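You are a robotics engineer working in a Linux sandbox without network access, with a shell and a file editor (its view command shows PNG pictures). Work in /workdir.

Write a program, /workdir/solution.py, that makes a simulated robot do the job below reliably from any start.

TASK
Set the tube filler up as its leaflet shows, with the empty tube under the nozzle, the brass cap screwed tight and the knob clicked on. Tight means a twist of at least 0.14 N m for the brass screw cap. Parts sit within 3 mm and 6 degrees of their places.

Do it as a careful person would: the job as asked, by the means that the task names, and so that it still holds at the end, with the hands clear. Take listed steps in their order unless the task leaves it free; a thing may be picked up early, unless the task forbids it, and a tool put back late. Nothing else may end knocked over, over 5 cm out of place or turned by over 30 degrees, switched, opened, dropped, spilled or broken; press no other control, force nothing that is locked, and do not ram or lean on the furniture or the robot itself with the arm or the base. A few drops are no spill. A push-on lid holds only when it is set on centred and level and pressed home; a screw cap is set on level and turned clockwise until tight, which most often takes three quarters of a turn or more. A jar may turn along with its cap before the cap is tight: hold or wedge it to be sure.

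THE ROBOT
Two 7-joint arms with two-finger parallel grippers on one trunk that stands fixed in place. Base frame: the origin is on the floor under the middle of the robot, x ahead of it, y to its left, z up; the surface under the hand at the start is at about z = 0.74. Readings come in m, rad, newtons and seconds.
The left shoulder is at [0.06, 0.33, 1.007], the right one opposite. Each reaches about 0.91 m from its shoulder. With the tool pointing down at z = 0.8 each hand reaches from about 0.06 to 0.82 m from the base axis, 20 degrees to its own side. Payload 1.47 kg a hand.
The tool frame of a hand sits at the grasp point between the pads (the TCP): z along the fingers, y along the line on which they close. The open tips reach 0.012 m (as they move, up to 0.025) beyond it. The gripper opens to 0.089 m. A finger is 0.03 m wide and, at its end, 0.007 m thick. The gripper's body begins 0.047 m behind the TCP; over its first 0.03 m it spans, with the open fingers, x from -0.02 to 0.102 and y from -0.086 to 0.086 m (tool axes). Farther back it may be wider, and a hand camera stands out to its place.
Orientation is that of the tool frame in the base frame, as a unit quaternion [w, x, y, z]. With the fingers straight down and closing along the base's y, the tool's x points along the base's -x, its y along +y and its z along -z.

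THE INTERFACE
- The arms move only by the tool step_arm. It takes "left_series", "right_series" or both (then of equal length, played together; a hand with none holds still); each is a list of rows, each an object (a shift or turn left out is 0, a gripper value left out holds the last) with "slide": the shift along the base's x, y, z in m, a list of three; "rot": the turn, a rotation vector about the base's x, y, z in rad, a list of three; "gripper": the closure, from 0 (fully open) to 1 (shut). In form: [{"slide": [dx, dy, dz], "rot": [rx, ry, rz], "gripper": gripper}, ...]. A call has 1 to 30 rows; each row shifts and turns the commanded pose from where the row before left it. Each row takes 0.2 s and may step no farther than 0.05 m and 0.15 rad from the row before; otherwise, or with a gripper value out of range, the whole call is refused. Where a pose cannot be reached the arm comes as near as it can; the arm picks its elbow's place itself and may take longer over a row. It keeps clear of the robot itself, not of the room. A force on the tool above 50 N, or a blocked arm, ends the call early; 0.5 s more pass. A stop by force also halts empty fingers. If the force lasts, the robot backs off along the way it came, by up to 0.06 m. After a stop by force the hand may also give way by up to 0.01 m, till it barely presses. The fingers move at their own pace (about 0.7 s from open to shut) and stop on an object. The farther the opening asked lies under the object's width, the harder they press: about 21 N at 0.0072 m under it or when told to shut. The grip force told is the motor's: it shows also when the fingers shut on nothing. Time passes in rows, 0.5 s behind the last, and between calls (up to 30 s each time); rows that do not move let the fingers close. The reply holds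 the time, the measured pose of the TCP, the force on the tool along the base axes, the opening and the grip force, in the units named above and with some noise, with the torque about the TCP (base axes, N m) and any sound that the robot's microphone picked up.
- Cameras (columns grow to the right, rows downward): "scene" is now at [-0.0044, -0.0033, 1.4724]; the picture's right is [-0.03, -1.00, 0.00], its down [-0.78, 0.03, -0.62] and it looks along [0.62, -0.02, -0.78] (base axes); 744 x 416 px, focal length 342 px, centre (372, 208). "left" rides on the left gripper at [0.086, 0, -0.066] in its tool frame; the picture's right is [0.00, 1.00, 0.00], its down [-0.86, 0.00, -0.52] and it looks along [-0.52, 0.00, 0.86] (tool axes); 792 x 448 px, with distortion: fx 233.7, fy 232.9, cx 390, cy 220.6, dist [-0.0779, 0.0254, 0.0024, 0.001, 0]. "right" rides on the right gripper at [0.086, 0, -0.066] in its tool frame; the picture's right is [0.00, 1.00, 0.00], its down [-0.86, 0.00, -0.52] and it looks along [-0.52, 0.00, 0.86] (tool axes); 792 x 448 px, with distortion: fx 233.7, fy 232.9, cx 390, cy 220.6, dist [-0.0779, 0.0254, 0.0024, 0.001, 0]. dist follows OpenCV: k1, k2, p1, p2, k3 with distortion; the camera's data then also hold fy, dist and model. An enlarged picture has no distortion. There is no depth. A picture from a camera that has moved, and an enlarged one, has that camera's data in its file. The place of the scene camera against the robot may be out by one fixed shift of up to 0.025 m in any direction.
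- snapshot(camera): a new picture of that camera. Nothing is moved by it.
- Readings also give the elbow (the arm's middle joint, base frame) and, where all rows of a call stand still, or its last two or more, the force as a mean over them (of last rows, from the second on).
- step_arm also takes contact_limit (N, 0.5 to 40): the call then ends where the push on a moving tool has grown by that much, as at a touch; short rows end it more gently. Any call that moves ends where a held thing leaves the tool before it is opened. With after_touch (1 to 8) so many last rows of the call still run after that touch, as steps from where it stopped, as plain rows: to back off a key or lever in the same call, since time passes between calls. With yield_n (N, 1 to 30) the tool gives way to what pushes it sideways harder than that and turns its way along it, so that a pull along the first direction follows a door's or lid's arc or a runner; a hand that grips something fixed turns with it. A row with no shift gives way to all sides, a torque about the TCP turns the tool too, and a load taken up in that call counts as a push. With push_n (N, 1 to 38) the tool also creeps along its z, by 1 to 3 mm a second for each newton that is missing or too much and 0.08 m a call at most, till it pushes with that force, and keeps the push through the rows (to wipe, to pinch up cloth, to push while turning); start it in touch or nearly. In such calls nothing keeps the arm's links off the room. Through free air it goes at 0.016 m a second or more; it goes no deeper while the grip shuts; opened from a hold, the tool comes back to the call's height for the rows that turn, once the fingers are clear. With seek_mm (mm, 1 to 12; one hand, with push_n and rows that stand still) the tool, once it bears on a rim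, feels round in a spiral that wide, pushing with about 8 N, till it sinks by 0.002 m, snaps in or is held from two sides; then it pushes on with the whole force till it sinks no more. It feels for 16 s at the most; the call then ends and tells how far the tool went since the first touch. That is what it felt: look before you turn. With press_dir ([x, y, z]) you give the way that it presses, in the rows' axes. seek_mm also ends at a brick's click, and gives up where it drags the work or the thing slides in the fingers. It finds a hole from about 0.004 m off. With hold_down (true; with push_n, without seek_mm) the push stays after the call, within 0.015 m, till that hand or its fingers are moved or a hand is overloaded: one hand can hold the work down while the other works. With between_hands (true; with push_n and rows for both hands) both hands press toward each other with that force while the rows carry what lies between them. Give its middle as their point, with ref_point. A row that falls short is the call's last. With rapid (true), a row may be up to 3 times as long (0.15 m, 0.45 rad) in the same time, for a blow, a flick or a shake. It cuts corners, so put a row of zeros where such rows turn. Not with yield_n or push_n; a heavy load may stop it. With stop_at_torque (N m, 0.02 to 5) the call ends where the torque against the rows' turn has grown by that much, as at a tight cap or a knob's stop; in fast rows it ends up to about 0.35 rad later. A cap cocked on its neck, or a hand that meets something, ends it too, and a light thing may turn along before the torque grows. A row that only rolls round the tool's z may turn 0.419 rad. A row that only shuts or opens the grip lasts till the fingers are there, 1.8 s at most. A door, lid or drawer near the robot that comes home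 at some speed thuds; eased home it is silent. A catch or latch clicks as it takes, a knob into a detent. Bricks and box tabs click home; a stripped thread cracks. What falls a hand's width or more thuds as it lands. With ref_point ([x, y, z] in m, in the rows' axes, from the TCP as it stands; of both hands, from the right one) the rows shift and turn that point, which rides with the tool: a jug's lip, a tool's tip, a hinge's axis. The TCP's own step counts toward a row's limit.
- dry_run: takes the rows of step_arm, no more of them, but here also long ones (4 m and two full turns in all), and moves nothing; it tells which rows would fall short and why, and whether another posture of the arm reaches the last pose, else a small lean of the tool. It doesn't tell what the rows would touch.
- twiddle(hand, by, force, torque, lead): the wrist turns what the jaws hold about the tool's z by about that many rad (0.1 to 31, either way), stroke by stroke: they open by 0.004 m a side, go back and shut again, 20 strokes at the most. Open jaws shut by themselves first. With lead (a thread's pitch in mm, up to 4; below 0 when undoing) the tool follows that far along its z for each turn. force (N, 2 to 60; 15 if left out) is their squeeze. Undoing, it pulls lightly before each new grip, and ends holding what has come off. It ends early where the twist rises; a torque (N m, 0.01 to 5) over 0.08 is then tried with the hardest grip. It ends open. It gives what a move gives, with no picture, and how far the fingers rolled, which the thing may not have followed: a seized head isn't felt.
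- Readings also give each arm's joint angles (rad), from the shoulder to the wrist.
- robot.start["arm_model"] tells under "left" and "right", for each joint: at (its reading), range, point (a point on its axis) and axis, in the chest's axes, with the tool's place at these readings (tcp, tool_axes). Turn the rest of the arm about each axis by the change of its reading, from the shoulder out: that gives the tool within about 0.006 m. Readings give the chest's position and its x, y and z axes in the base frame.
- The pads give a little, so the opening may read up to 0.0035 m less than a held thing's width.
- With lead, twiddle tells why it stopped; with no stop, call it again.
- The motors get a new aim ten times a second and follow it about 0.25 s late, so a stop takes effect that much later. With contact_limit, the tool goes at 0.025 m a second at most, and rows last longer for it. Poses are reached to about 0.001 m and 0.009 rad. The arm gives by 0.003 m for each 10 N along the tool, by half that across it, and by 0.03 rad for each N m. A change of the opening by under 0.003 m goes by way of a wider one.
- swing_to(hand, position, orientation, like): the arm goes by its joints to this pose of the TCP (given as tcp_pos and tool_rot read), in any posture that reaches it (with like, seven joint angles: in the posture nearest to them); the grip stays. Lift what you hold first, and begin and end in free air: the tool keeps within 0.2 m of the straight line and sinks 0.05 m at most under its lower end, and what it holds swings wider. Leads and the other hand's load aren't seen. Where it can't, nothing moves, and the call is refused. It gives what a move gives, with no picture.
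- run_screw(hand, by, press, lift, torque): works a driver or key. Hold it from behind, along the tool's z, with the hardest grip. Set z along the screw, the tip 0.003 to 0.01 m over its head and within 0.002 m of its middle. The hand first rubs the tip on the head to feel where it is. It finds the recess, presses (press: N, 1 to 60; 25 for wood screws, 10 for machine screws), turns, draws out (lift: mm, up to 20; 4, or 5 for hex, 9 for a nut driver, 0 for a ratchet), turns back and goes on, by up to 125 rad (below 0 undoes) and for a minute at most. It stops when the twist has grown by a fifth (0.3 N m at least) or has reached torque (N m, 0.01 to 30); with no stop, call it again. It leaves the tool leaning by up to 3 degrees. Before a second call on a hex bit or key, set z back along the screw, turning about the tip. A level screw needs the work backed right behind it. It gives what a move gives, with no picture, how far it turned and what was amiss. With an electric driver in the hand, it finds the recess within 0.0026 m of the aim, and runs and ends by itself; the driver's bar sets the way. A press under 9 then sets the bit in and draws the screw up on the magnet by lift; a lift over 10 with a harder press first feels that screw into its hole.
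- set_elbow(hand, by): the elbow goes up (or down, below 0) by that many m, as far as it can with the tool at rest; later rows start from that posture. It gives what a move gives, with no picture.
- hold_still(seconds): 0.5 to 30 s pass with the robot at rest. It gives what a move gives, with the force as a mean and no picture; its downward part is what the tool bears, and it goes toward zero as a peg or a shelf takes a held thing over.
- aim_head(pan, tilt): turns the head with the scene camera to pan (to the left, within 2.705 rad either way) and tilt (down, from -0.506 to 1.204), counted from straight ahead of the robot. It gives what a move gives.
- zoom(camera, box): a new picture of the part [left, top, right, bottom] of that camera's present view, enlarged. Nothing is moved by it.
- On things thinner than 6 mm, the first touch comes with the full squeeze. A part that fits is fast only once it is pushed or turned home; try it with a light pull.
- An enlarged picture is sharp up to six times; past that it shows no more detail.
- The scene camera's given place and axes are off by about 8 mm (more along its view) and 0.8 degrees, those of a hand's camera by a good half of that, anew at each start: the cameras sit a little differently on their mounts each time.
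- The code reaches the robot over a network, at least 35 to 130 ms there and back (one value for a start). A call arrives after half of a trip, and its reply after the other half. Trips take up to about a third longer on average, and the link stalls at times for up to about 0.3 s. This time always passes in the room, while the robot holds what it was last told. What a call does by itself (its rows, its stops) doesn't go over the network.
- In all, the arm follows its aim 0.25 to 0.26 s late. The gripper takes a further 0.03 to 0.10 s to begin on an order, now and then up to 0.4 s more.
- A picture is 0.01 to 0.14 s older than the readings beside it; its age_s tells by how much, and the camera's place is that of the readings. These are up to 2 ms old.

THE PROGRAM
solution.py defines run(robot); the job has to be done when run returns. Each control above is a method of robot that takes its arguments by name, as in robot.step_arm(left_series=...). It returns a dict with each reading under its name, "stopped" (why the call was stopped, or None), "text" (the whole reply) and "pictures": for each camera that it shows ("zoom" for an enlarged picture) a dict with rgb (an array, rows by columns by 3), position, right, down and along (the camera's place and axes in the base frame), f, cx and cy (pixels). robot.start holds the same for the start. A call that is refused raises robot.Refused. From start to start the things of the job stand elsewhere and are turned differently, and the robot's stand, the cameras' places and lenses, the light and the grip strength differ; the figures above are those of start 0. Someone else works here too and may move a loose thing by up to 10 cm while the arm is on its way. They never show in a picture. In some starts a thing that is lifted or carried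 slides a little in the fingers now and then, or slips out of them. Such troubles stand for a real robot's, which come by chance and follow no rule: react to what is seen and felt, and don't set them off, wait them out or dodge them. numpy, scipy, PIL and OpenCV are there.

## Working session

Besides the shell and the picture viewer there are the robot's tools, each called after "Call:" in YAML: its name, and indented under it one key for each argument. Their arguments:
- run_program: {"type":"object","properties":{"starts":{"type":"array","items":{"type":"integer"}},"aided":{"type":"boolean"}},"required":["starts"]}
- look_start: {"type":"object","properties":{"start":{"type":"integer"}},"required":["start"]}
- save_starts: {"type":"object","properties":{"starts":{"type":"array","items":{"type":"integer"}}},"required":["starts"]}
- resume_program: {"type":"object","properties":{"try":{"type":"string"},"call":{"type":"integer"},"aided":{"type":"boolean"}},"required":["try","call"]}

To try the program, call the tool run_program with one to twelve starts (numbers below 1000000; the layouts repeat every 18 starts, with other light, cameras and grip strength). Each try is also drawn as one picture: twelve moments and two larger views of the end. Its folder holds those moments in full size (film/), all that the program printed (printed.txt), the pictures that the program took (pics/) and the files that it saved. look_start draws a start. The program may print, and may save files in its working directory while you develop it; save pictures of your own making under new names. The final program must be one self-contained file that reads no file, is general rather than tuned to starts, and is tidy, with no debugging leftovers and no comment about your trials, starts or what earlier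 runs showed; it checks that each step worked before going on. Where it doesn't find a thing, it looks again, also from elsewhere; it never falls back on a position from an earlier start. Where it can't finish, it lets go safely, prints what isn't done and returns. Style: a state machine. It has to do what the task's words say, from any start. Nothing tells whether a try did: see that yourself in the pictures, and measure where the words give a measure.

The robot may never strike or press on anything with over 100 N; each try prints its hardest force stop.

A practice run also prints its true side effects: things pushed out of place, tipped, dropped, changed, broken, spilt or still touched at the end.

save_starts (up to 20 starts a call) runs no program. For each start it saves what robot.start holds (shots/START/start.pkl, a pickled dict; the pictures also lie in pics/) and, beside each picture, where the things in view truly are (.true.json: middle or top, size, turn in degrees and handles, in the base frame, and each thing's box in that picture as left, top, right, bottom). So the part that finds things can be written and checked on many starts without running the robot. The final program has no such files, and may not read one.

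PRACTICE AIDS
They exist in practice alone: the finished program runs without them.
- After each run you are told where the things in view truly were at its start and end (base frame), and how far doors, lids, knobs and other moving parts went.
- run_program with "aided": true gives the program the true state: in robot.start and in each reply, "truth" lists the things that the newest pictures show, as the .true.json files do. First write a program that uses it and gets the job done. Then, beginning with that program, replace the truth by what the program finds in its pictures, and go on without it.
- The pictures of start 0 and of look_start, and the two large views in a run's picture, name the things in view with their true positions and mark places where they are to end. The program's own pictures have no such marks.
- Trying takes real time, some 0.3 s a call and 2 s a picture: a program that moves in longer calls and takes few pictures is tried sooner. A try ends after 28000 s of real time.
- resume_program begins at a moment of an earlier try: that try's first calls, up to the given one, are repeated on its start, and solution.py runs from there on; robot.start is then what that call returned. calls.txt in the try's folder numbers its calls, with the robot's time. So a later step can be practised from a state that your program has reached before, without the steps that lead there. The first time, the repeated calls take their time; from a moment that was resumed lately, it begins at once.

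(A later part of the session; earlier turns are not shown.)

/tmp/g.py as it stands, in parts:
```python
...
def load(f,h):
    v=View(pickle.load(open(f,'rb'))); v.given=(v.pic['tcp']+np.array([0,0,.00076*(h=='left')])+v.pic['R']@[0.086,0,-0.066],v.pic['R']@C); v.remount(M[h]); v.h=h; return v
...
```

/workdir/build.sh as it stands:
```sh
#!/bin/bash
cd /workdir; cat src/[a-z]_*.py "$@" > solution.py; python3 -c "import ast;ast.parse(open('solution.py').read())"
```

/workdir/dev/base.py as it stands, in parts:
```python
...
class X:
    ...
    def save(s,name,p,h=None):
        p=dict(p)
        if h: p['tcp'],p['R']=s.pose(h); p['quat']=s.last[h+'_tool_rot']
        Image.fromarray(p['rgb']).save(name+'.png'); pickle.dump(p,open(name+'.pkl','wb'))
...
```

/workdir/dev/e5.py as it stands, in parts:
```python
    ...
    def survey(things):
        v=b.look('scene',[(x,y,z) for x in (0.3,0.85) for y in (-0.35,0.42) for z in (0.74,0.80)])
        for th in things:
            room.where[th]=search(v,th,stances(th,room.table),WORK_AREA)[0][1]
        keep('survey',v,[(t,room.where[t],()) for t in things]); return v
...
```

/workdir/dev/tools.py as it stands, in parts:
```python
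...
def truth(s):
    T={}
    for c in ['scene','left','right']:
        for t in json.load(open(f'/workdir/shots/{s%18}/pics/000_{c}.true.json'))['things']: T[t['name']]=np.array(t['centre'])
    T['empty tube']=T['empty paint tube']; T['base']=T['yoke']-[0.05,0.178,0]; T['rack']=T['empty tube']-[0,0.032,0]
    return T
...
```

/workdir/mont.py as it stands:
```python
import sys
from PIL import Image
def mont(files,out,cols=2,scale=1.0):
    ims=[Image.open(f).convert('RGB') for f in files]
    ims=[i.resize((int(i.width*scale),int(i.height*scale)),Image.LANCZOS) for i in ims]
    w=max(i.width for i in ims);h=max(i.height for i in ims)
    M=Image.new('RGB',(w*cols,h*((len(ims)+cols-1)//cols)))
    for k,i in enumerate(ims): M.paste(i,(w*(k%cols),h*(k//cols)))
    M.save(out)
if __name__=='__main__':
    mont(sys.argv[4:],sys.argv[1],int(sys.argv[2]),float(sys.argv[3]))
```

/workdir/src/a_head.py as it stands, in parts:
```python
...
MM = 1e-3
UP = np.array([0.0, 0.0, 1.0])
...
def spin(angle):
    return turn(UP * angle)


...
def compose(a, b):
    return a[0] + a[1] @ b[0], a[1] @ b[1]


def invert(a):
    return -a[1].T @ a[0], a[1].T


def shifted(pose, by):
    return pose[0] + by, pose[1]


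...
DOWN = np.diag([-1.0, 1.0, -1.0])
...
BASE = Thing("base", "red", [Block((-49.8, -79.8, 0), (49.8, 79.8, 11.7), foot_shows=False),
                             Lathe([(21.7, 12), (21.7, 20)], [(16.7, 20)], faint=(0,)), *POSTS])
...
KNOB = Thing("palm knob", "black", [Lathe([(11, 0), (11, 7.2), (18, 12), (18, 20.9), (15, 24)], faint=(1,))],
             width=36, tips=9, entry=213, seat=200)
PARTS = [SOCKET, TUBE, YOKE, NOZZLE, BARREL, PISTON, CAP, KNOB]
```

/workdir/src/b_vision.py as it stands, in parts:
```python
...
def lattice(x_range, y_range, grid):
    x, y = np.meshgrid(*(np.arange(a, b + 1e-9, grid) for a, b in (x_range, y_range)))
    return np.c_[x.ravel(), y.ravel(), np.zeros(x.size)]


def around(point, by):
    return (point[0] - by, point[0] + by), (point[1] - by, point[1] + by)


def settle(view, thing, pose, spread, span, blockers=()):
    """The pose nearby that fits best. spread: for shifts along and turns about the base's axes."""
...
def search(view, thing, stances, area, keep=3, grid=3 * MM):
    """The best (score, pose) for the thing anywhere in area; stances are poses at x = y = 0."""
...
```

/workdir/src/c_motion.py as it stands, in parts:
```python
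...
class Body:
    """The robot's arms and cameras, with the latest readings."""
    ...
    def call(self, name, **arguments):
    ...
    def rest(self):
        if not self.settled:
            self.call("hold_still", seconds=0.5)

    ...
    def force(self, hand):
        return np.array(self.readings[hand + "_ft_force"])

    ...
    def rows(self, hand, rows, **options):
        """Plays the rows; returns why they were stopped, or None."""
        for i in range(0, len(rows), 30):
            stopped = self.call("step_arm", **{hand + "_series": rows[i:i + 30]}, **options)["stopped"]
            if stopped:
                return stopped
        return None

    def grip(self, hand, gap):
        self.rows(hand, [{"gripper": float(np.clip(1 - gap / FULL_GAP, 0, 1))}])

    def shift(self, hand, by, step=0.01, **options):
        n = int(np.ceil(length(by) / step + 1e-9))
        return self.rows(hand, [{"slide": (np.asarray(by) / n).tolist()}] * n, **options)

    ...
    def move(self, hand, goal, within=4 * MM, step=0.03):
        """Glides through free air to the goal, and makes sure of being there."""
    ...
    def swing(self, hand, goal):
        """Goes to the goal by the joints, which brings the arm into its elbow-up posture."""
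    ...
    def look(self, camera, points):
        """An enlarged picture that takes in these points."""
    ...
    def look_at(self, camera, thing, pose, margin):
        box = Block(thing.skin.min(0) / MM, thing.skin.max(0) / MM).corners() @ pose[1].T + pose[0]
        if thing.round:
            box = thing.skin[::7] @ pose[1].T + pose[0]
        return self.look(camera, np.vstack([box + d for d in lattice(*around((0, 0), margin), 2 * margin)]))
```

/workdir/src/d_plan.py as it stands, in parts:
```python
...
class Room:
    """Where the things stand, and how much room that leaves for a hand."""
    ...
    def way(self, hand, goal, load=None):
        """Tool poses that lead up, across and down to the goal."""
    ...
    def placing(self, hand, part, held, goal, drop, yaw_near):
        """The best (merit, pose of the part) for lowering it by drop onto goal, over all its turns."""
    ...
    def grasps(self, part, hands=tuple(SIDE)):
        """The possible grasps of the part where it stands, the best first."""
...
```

View /workdir/runs/010_start0/film.png

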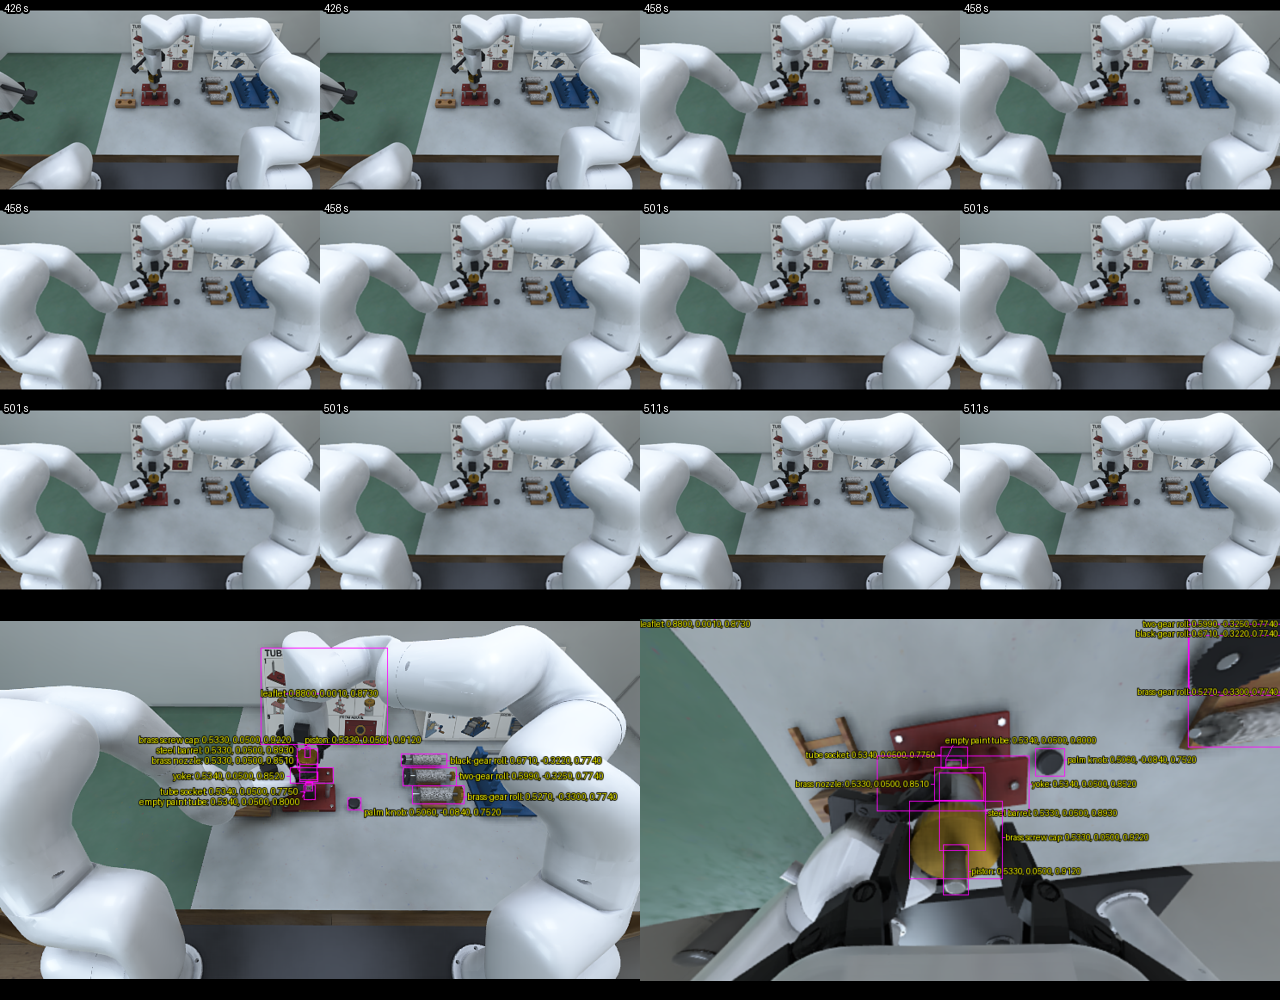

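```bash
cd /workdir; tail -27 runs/010_start0/calls.txt | tr '\n' ';'; cat > dev/e6.py <<'EOF'
np.set_printoptions(precision=3,suppress=True,linewidth=200)
def run(robot):
    b=Body(robot); room=Room(b)
    def show(tag,h):
        r=b.readings
        print(tag,r['clock'],np.array(r[h+'_tcp_pos'])*1000,'F',r[h+'_ft_force'],r[h+'_finger_gap'],r['stopped'] and r['stopped'][:60],[l for l in r['text'].split('\n') if not l.startswith(('left','right','chest','head','clock','stopped'))])
    b.grip('right',0.072); b.grip('left',0.08)
    z=b.pose('left')[1][:,2]
    b.shift('left',-z*0.05+UP*0.01); b.shift('left',-z*0.05+UP*0.1)
    b.swing('left',(np.array([0.28,0.52,1.02]),spin(1.57)@DOWN))
    h='right'
    b.shift(h,UP*0.07)
    b.lenses[h]=robot.snapshot(camera=h)['pictures'][h]; b.mounts[h]=np.array([-0.85,0.55,-2.71,5.04,8.87,5.64])*1e-3
    base=np.array([.5338,.0499,.74]),np.eye(3)
    room.where[BASE]=base
    for p in PARTS[:-1]: room.where[p]=shifted(base,UP*p.seat)
    room.where[KNOB]=np.array([.506,-.084,.74]),np.eye(3)
    g=room.grasps(KNOB,[h])[0]
    b.grip(h,g.opening)
    for w in room.way(h,shifted(g.tool,UP*0.05)): b.move(h,w)
    v=b.look_at(h,KNOB,room.where[KNOB],0.02)
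    s,pose=search(v,KNOB,[(UP*.74,np.eye(3))],around(room.where[KNOB][0],0.02),keep=1,grid=2*MM)[0]
    b.move(h,compose(pose,invert(g.held)),within=0.5*MM,step=0.01); b.grip(h,0.025); b.rest(); show('shut',h)
    v=b.look_at(h,KNOB,pose,0.01); pose=settle(v,KNOB,pose,[2*MM,2*MM,0,0,0,0],1.5*MM)
    held=compose(invert(b.pose(h)),pose); print(s,held[0])
    b.shift(h,UP*0.04); del room.where[KNOB]
    m,seat=room.placing(h,KNOB,held,shifted(base,UP*0.2),0.03,0)
    tool=compose(seat,invert(held))
    for w in room.way(h,shifted(tool,UP*0.03),(KNOB,held)): b.move(h,w)
    b.move(h,shifted(tool,UP*0.016),within=0.3*MM)
    b.look_at(h,KNOB,seat,0.03)
    def foot(): return (compose(b.pose(h),held)[0]-base[0])*1000
    b.shift(h,-UP*0.03,step=0.002,contact_limit=3); b.rest(); show(f'touch {foot()}',h)
    for i in range(16):
        b.rows(h,[{'slide':[0,0,-0.001]},{},{}]); show(f'{foot()}',h)
        if b.force(h)[2]>22: break
    b.look_at(h,KNOB,seat,0.03)
EOF
./build.sh dev/e6.py
```

```text
271 425.9 s step_arm;272 426.9 s hold_still;273 427.9 s step_arm;274 428.8 s step_arm;275 432.7 s swing_to;276 434.4 s step_arm;277 437.6 s step_arm;278 438.7 s step_arm;279 439.7 s hold_still;280 439.8 s snapshot;281 439.9 s zoom;282 458.3 s twiddle;283 458.4 s snapshot;284 477.3 s twiddle;285 477.4 s snapshot;286 500.7 s twiddle;287 500.7 s snapshot;288 501.9 s step_arm;289 502.9 s hold_still;290 504.1 s step_arm;291 505.2 s step_arm;292 506.3 s step_arm;293 507.5 s step_arm;294 508.6 s step_arm;295 509.8 s step_arm;296 510.9 s step_arm;297 510.9 s zoom;
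```

Call:
resume_program:
  try: "010_start0"
  call: 287

```text
start 0: the program ran to its end; ended at 570 s after 50 calls; force stops 0; side effects: tf knob is still touched; picture: runs/011_start0/film.png
truly, at the start (base frame, m): tube socket middle [0.676, 0.144, 0.761], turned -179.0 degrees; empty paint tube middle [0.489, 0.252, 0.785], turned -90.0 degrees; yoke middle [0.584, 0.228, 0.756], turned -90.0 degrees; brass nozzle middle [0.636, 0.084, 0.76], turned 84.0 degrees; steel barrel middle [0.725, -0.079, 0.771], turned 121.0 degrees; piston middle [0.428, -0.157, 0.781], turned 27.0 degrees; brass screw cap middle [0.42, -0.032, 0.747], turned 75.0 degrees; palm knob middle [0.506, -0.084, 0.752], turned -19.0 degrees; brass-gear roll middle [0.527, -0.33, 0.774], turned -90.0 degrees; two-gear roll middle [0.599, -0.325, 0.774], turned -90.0 degrees
truly, at the end (base frame, m): tube socket middle [0.534, 0.05, 0.775], turned 180.0 degrees; empty paint tube middle [0.534, 0.05, 0.8], turned -90.0 degrees; yoke middle [0.534, 0.05, 0.852], turned -90.0 degrees; brass nozzle middle [0.534, 0.05, 0.85], turned 130.0 degrees; steel barrel middle [0.535, 0.05, 0.893], turned 118.0 degrees; piston middle [0.535, 0.051, 0.912], turned 27.0 degrees; brass screw cap middle [0.535, 0.05, 0.922], turned 79.0 degrees; palm knob middle [0.536, 0.051, 0.953], turned -154.0 degrees; leaflet middle [0.88, 0.001, 0.873], turned -91.0 degrees; two-gear roll middle [0.599, -0.325, 0.774], turned -90.0 degrees; brass-gear roll middle [0.527, -0.33, 0.774], turned -90.0 degrees; black-gear roll middle [0.671, -0.322, 0.774], turned -90.0 degrees
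shut 528.5 [506.4 -83.9 773.4] F [-0.2, -1.1, -0.1] 0.0355 None []
0.7919220551382941 [0.001 0.    0.033]
touch [ -0.054   0.37  201.196] 550.4 [534.6  49.9 974.6] F [0.2, 0.1, -1.2] 0.0355 None []
[ -0.054   0.37  200.996] 551.5 [534.6  49.9 974.4] F [-1.0, 0.7, -1.2] 0.0355 None []
[  0.046   0.37  200.996] 552.6 [534.7  49.9 974.4] F [0.4, 0.0, 1.2] 0.0355 None []
[  0.112   0.361 200.895] 553.8 [534.7  49.9 974.3] F [0.4, -0.8, 4.2] 0.0355 None []
[  0.112   0.461 200.895] 554.9 [534.7  50.  974.3] F [-0.8, -1.5, 4.5] 0.0355 None []
[  0.13    0.294 200.796] 556.1 [534.7  49.7 974.2] F [-1.3, -0.7, 6.7] 0.0355 None []
[  0.321   0.528 200.895] 557.2 [534.9  50.  974.3] F [-1.6, -1.4, 8.4] 0.0355 None []
[  0.222   0.429 200.795] 558.4 [534.8  49.9 974.2] F [-2.1, -1.5, 8.9] 0.0355 None []
[  0.396   0.385 200.794] 559.5 [534.9  49.8 974.2] F [-0.9, -1.3, 10.7] 0.0355 None []
[  0.496   0.485 200.794] 560.7 [535.   49.9 974.2] F [-1.6, -1.4, 11.8] 0.0355 None []
[  0.705   0.651 200.695] 561.8 [535.2  50.  974.1] F [-3.3, -1.7, 12.7] 0.0355 None []
[  0.637   0.633 200.692] 563.0 [535.   50.  974.1] F [-2.4, -2.2, 13.9] 0.0355 None []
[  1.437   1.333 200.692] 564.1 [535.8  50.7 974.1] F [-2.1, -1.9, 15.2] 0.0355 None []
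[  1.405   1.426 200.691] 565.2 [535.7  50.8 974.1] F [-1.6, -1.0, 15.7] 0.0355 None []
[  1.605   1.526 200.591] 566.4 [535.9  50.9 974. ] F [-2.0, -2.1, 17.9] 0.0355 None []
[  1.98    1.683 200.591] 567.5 [536.2  51.  974. ] F [-1.3, -2.4, 18.8] 0.0355 None []
[  1.755   1.841 200.491] 568.7 [535.9  51.1 973.9] F [-1.1, -2.5, 20.5] 0.0355 None []
```

```bash
cd /workdir; tail -24 runs/011_start0/calls.txt | tr '\n' ';'; cat > dev/e6.py <<'EOF'
np.set_printoptions(precision=3,suppress=True,linewidth=200)
def run(robot):
    b=Body(robot); h='right'
    def show(tag):
        r=b.readings
        print(tag,r['clock'],np.array(r[h+'_tcp_pos'])*1000,'F',r[h+'_ft_force'],r.get(h+'_mean force'),[l[:80] for l in r['text'].split('\n') if not l.startswith(('left','right','chest','head ','clock'))])
    b.rest(); show('start')
    b.shift(h,-UP*0.03,step=0.002,contact_limit=3); show('touch'); print([k for k in b.readings]); b.rest(); show('rest')
    b.shift(h,UP*0.006,step=0.002); show('up'); b.call('hold_still',seconds=2); show('rest')
    b.look(h,[b.pose(h)[0]-UP*0.03+d for d in lattice(*around((0,0),.03),.06)]) if h in b.lenses else robot.snapshot(camera=h)
    b.shift(h,-UP*0.02,step=0.002,contact_limit=12); show('push'); b.rest(); show('rest')
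    b.shift(h,UP*0.008,step=0.002); show('up'); b.call('hold_still',seconds=2); show('rest')
    robot.snapshot(camera=h)
    b.shift(h,-UP*0.02,step=0.002,contact_limit=25); show('push'); b.rest(); show('rest')
    b.shift(h,UP*0.012,step=0.002); show('up'); b.call('hold_still',seconds=2); show('rest')
    robot.snapshot(camera=h)
EOF
./build.sh dev/e6.py
```

```text
314 545.0 s step_arm;315 545.7 s step_arm;316 546.8 s hold_still;317 546.8 s zoom;318 549.3 s step_arm;319 550.4 s hold_still;320 551.5 s step_arm;321 552.6 s step_arm;322 553.8 s step_arm;323 554.9 s step_arm;324 556.1 s step_arm;325 557.2 s step_arm;326 558.4 s step_arm;327 559.5 s step_arm;328 560.7 s step_arm;329 561.8 s step_arm;330 563.0 s step_arm;331 564.1 s step_arm;332 565.2 s step_arm;333 566.4 s step_arm;334 567.5 s step_arm;335 568.7 s step_arm;336 569.7 s hold_still;337 569.8 s zoom;
```

Call:
resume_program:
  try: "011_start0"
  call: 317

```text
start 0: the program ran to its end; ended at 571 s after 16 calls; force stops 0; side effects: tf knob is still touched; picture: runs/012_start0/film.png
truly, at the start (base frame, m): tube socket middle [0.676, 0.144, 0.761], turned -179.0 degrees; empty paint tube middle [0.489, 0.252, 0.785], turned -90.0 degrees; yoke middle [0.584, 0.228, 0.756], turned -90.0 degrees; brass nozzle middle [0.636, 0.084, 0.76], turned 84.0 degrees; steel barrel middle [0.725, -0.079, 0.771], turned 121.0 degrees; piston middle [0.428, -0.157, 0.781], turned 27.0 degrees; brass screw cap middle [0.42, -0.032, 0.747], turned 75.0 degrees; palm knob middle [0.506, -0.084, 0.752], turned -19.0 degrees; brass-gear roll middle [0.527, -0.33, 0.774], turned -90.0 degrees; two-gear roll middle [0.599, -0.325, 0.774], turned -90.0 degrees
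truly, at the end (base frame, m): tube socket middle [0.534, 0.05, 0.775], turned 180.0 degrees; empty paint tube middle [0.534, 0.05, 0.8], turned -90.0 degrees; yoke middle [0.534, 0.05, 0.852], turned -90.0 degrees; brass nozzle middle [0.534, 0.05, 0.85], turned 130.0 degrees; steel barrel middle [0.534, 0.05, 0.893], turned 118.0 degrees; piston middle [0.534, 0.049, 0.912], turned 27.0 degrees; brass screw cap middle [0.534, 0.05, 0.922], turned 79.0 degrees; palm knob middle [0.534, 0.05, 0.954], turned -154.0 degrees; leaflet middle [0.88, 0.001, 0.873], turned -91.0 degrees; two-gear roll middle [0.599, -0.325, 0.774], turned -90.0 degrees; brass-gear roll middle [0.527, -0.33, 0.774], turned -90.0 degrees; black-gear roll middle [0.671, -0.322, 0.774], turned -90.0 degrees
start 547.9 [534.4  49.5 989.4] F [0.2, 0.6, 0.4] [-0.19, 0.04, -0.19] []
touch 550.4 [534.2  50.  974.7] F [-0.6, -0.7, -1.7] None ['heard: snap', 'stopped in row 10 (right hand): the force on the tool changed by as much as was ']
['stopped', 'text', 'clock', 'left_tcp_pos', 'left_tool_rot', 'left_ft_force', 'left_wrist_torque', 'left_finger_gap', 'left_grasp_force', 'left_joint angles', 'left_elbow', 'right_tcp_pos', 'right_tool_rot', 'right_ft_force', 'right_wrist_torque', 'right_finger_gap', 'right_grasp_force', 'right_joint angles', 'right_elbow', "right joints allow a turn about the tool's z of", 'chest position', 'chest axes', 'head pan, tilt', 'heard', 'stopped in row 10 (right hand)', 'pictures']
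rest 551.4 [534.4  50.1 975. ] F [0.0, 0.3, -1.2] [0.05, 0.09, -1.52] []
up 552.8 [534.6  49.8 980.8] F [-1.1, 0.6, -1.6] None []
rest 555.3 [534.6  49.8 980.6] F [0.0, -0.1, -1.3] [-0.17, 0.12, -1.07] []
push 557.9 [535.   49.7 974.6] F [0.5, 0.0, 0.5] None ['stopped in row 10 (right hand): the force on the tool changed by as much as was ']
rest 559.0 [534.2  49.9 974.5] F [0.0, 0.3, -0.4] [0.13, -0.16, 0.35] []
up 560.5 [534.3  50.2 982. ] F [-1.1, -0.1, -1.4] None []
rest 563.0 [534.3  50.1 981.9] F [0.6, -0.1, -0.8] [0.1, 0.06, -1.27] []
push 565.9 [534.6  50.1 974.3] F [-2.5, -2.3, 13.7] None []
rest 566.9 [534.7  50.2 974.3] F [-0.5, -2.4, 13.5] [-1.63, -1.92, 14.09] []
up 568.8 [534.7  49.8 974.6] F [-0.3, -0.5, 0.2] None []
rest 571.4 [534.7  49.8 974.6] F [-0.2, -0.2, 0.6] [0.34, 0.08, 0.32] []
```

```bash
cd /workdir; cat > /tmp/t1.py <<'EOF'
from dev.tools import *
for s in range(18):
    T=truth(s)
    rolls=[v for k,v in T.items() if 'roll' in k]
    print(s,'base',T['base'][:2],' '.join(f"{k.split()[-1][:3]}({T[k][0]:.2f},{T[k][1]:.2f})" for k in ['tube socket','brass nozzle','steel barrel','piston','brass screw cap','palm knob']),'rolls',np.round(np.min(rolls,0)[:2],2),np.round(np.max(rolls,0)[:2],2))
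fs=[]
for s in (1,3,6,8,11,13):
    v=pickle.load(open(f'runs/007_start{s}/survey.pkl','rb'))[0]
    Image.fromarray(v['rgb']).save(f'/tmp/s{s}.png'); fs.append(f'/tmp/s{s}.png')
from mont import mont
mont(fs,'/tmp/m.png',2,1.0)
EOF
python3 /tmp/t1.py
```

```text
0 base [0.534 0.05 ] soc(0.68,0.14) noz(0.64,0.08) bar(0.72,-0.08) pis(0.43,-0.16) cap(0.42,-0.03) kno(0.51,-0.08) rolls [ 0.53 -0.33] [ 0.6  -0.32]Traceback (most recent call last):
  File "/tmp/t1.py", line 5, in <module>
    print(s,'base',T['base'][:2],' '.join(f"{k.split()[-1][:3]}({T[k][0]:.2f},{T[k][1]:.2f})" for k in ['tube socket','brass nozzle','steel barrel','piston','brass screw cap','palm knob']),'rolls',np.round(np.min(rolls,0)[:2],2),np.round(np.max(rolls,0)[:2],2))
                                                                                                                                                                                                              ~~~~~~^^^^^^^^^
    return _wrapreduction(a, np.minimum, 'min', axis, None, out,
                          keepdims=keepdims, initial=initial, where=where)
    return ufunc.reduce(obj, axis, dtype, out, **passkwargs)
           ~~~~~~~~~~~~^^^^^^^^^^^^^^^^^^^^^^^^^^^^^^^^^^^^^
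ValueError: zero-size array to reduction operation minimum which has no identity
```

View /tmp/m.png

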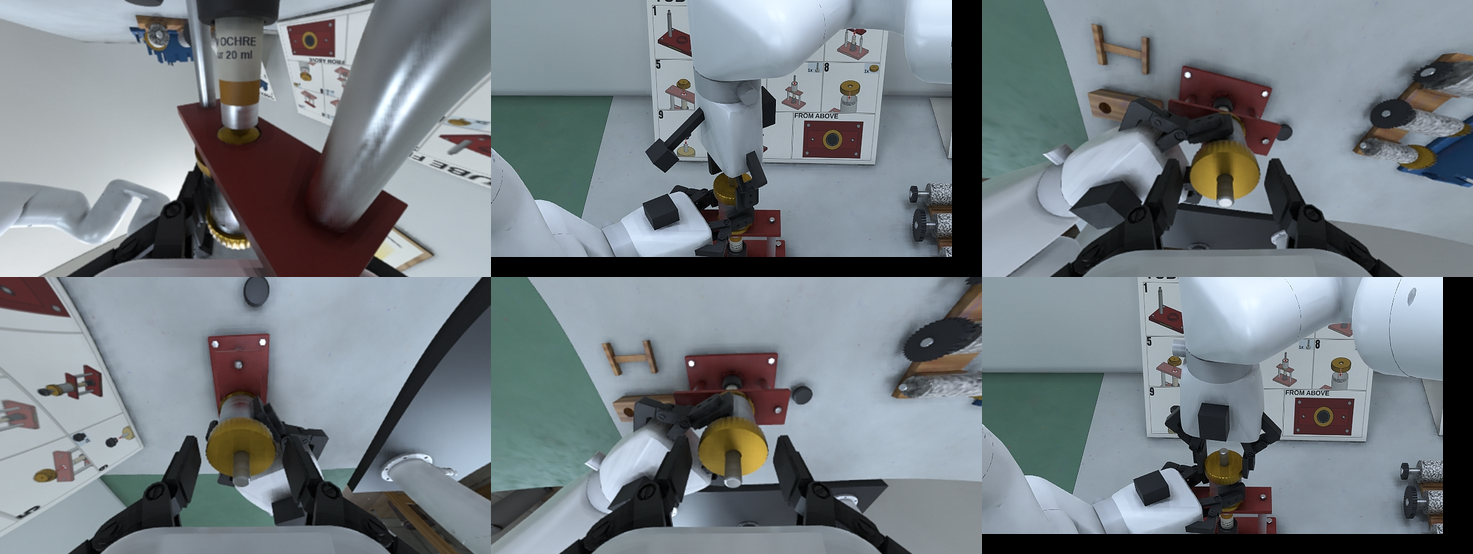

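```bash
cd /workdir; sed -i "s/rolls=\[v for k,v in T.items() if 'roll' in k\]/rolls=[v for k,v in T.items() if 'roll' in k] or [np.zeros(3)]/" /tmp/t1.py; python3 /tmp/t1.py
```

```text
0 base [0.534 0.05 ] soc(0.68,0.14) noz(0.64,0.08) bar(0.72,-0.08) pis(0.43,-0.16) cap(0.42,-0.03) kno(0.51,-0.08) rolls [ 0.53 -0.33] [ 0.6  -0.32]
1 base [ 0.634 -0.05 ] soc(0.49,0.11) noz(0.70,-0.08) bar(0.56,-0.21) pis(0.79,-0.07) cap(0.79,0.01) kno(0.55,-0.02) rolls [0. 0.] [0. 0.]
2 base [0.584 0.   ] soc(0.73,-0.10) noz(0.38,0.00) bar(0.64,-0.15) pis(0.46,-0.23) cap(0.72,-0.01) kno(0.58,-0.25) rolls [ 0.58 -0.38] [ 0.72 -0.37]
3 base [0.584 0.1  ] soc(0.57,0.39) noz(0.53,0.20) bar(0.69,-0.12) pis(0.72,0.05) cap(0.41,0.16) kno(0.57,-0.04) rolls [ 0.58 -0.28] [ 0.58 -0.28]
4 base [0.534 0.   ] soc(0.68,-0.05) noz(0.56,0.30) bar(0.64,0.05) pis(0.56,-0.16) cap(0.39,-0.12) kno(0.40,0.04) rolls [ 0.53 -0.38] [ 0.67 -0.37]
5 base [0.534 0.   ] soc(0.44,-0.05) noz(0.69,0.13) bar(0.65,-0.11) pis(0.37,-0.12) cap(0.53,-0.18) kno(0.44,0.08) rolls [ 0.53 -0.38] [ 0.53 -0.38]
6 base [ 0.584 -0.05 ] soc(0.72,0.07) noz(0.42,-0.02) bar(0.42,-0.13) pis(0.64,-0.25) cap(0.71,-0.07) kno(0.49,0.02) rolls [ 0.58 -0.43] [ 0.58 -0.43]
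7 base [0.534 0.   ] soc(0.41,0.11) noz(0.63,0.03) bar(0.54,-0.22) pis(0.45,-0.17) cap(0.62,-0.09) kno(0.37,-0.02) rolls [ 0.53 -0.38] [ 0.67 -0.37]
8 base [ 0.584 -0.05 ] soc(0.70,0.24) noz(0.38,-0.11) bar(0.66,-0.28) pis(0.69,-0.09) cap(0.43,-0.00) kno(0.75,-0.12) rolls [ 0.58 -0.43] [ 0.65 -0.42]
9 base [ 0.534 -0.05 ] soc(0.61,0.23) noz(0.68,0.02) bar(0.45,-0.18) pis(0.66,-0.11) cap(0.45,0.01) kno(0.35,-0.24) rolls [ 0.53 -0.43] [ 0.6  -0.42]
10 base [ 0.534 -0.05 ] soc(0.66,0.09) noz(0.45,0.25) bar(0.42,0.09) pis(0.41,-0.07) cap(0.47,-0.29) kno(0.68,-0.07) rolls [0. 0.] [0. 0.]
11 base [0.534 0.   ] soc(0.73,0.01) noz(0.47,0.05) bar(0.68,-0.21) pis(0.68,-0.10) cap(0.65,0.04) kno(0.49,-0.19) rolls [ 0.53 -0.38] [ 0.67 -0.37]
12 base [ 0.534 -0.1  ] soc(0.69,0.15) noz(0.59,-0.09) bar(0.64,-0.20) pis(0.67,-0.05) cap(0.41,-0.06) kno(0.49,-0.23) rolls [ 0.53 -0.48] [ 0.6  -0.48]
13 base [0.534 0.   ] soc(0.70,0.15) noz(0.35,0.01) bar(0.63,-0.12) pis(0.43,0.02) cap(0.45,-0.21) kno(0.66,-0.02) rolls [0. 0.] [0. 0.]
14 base [0.534 0.   ] soc(0.38,0.10) noz(0.37,0.19) bar(0.34,-0.17) pis(0.41,-0.08) cap(0.67,-0.08) kno(0.65,-0.21) rolls [ 0.53 -0.38] [ 0.67 -0.37]
15 base [0.534 0.   ] soc(0.67,-0.14) noz(0.43,0.04) bar(0.67,0.17) pis(0.39,-0.32) cap(0.47,-0.14) kno(0.60,-0.01) rolls [0. 0.] [0. 0.]
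16 base [0.534 0.05 ] soc(0.69,0.16) noz(0.60,0.06) bar(0.67,0.02) pis(0.39,0.01) cap(0.65,-0.06) kno(0.51,-0.14) rolls [ 0.53 -0.33] [ 0.6  -0.32]
17 base [0.534 0.05 ] soc(0.42,0.20) noz(0.66,0.06) bar(0.68,-0.07) pis(0.49,-0.11) cap(0.40,0.09) kno(0.42,-0.08) rolls [ 0.53 -0.33] [ 0.53 -0.33]
```

View /tmp/m.png

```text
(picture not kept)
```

```bash
cd /workdir; ls; ls src dev runs; nproc; python3 - <<'EOF'
import pickle
v=pickle.load(open('runs/007_start3/survey.pkl','rb'))
for x in v: print(x['rgb'].shape,x['f'],x['cx'],x['cy'])
EOF
cat runs/007_start3/solution.py | tail -30
```

```text
build.sh
dev
mont.py
pics
runs
shots
solution.py
src
start0
dev:
base.py
cal0.npy
e1.py
e2.py
e3.py
e4.py
e5.py
e6.py
tools.py
vis.py

runs:
002_start0
003_start3
004_start0
005_start0
006_start0
007_start1
007_start10
007_start11
007_start13
007_start17
007_start2
007_start3
007_start4
007_start6
007_start8
008_start0
009_start0
010_start0
011_start0
012_start0

src:
a_head.py
b_vision.py
c_motion.py
d_plan.py
2
(416, 744, 3) 509.5 395.5 188.4
(416, 744, 3) 924.9 111.3 76.9
(416, 744, 3) 924.9 718.2 76.9
(416, 744, 3) 1154.1 112.4 348.4
(416, 744, 3) 1154.1 716.9 348.4
        lens = self.lenses[camera]
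        size = np.array(lens["rgb"].shape[1::-1])
        uv = View(lens, self.camera_pose(camera), self.mounts[camera]).project(np.asarray(points))
        low, high = np.clip(uv.min(0), 0, size), np.clip(uv.max(0), 0, size)
        half = size * max(((high - low) / size).max(), 1 / 6) / 2
        middle = np.clip((low + high) / 2, half, size - half)
        box = np.round(np.r_[middle - half, middle + half]).astype(int).tolist()
        picture = self.call("zoom", camera=camera, box=box)["pictures"]["zoom"]
        blockers = [(fingers(self.gap(camera)) + HAND_BODY, self.pose(camera))] if camera in SIDE else []
        return View(picture, self.camera_pose(camera, picture), self.mounts[camera], blockers)

    def look_at(self, camera, thing, pose, margin):
        box = Block(thing.skin.min(0) / MM, thing.skin.max(0) / MM).corners() @ pose[1].T + pose[0]
        if thing.round:
            box = thing.skin[::7] @ pose[1].T + pose[0]
        return self.look(camera, np.vstack([box + d for d in lattice(*around((0, 0), margin), 2 * margin)]))

import pickle
def run(robot):
    b=Body(robot)
    np.set_printoptions(precision=3,suppress=True,linewidth=200)
    for h,s in SIDE.items():
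        b.swing(h,(np.array([0.28,0.52*s,1.02]),spin(s*1.57)@DOWN)); print(b.readings['clock'],b.joints(h),b.arms[h].solve(b.pose(h)))
    r=b.call('aim_head',pan=0,tilt=0.92); print(r['pictures'].keys())
    b.lenses['scene']=b.call('snapshot',camera='scene')['pictures']['scene']
    V=[]
    for area in (WORK_AREA,((0.22,0.60),(-0.46,0.08)),((0.22,0.60),(-0.02,0.52)),((0.5,0.90),(-0.46,0.08)),((0.5,0.90),(-0.02,0.52))):
        v=b.look('scene',[(x,y,z) for x in area[0] for y in area[1] for z in (0.74,0.80)])
        V.append(dict(rgb=v.rgb,f=v.f,cx=v.centre[0]+.5,cy=v.centre[1]+.5,pose=v.given))
    pickle.dump(V,open('survey.pkl','wb'))
```

```bash
cd /workdir; python3 - <<'EOF'
import pickle
from PIL import Image
from mont import mont
fs=[]
for i,n in enumerate(['v029_hover_steel_barrel','v031_shut_steel_barrel','v033_placed_steel_barrel','v009_hover_tube_socket']):
    v=pickle.load(open(f'runs/008_start0/{n}.pkl','rb')); Image.fromarray(v['rgb']).save(f'/tmp/s{i}.png'); fs.append(f'/tmp/s{i}.png')
mont(fs,'/tmp/m.png',2,0.9)
EOF
```

```text
(no output)
```

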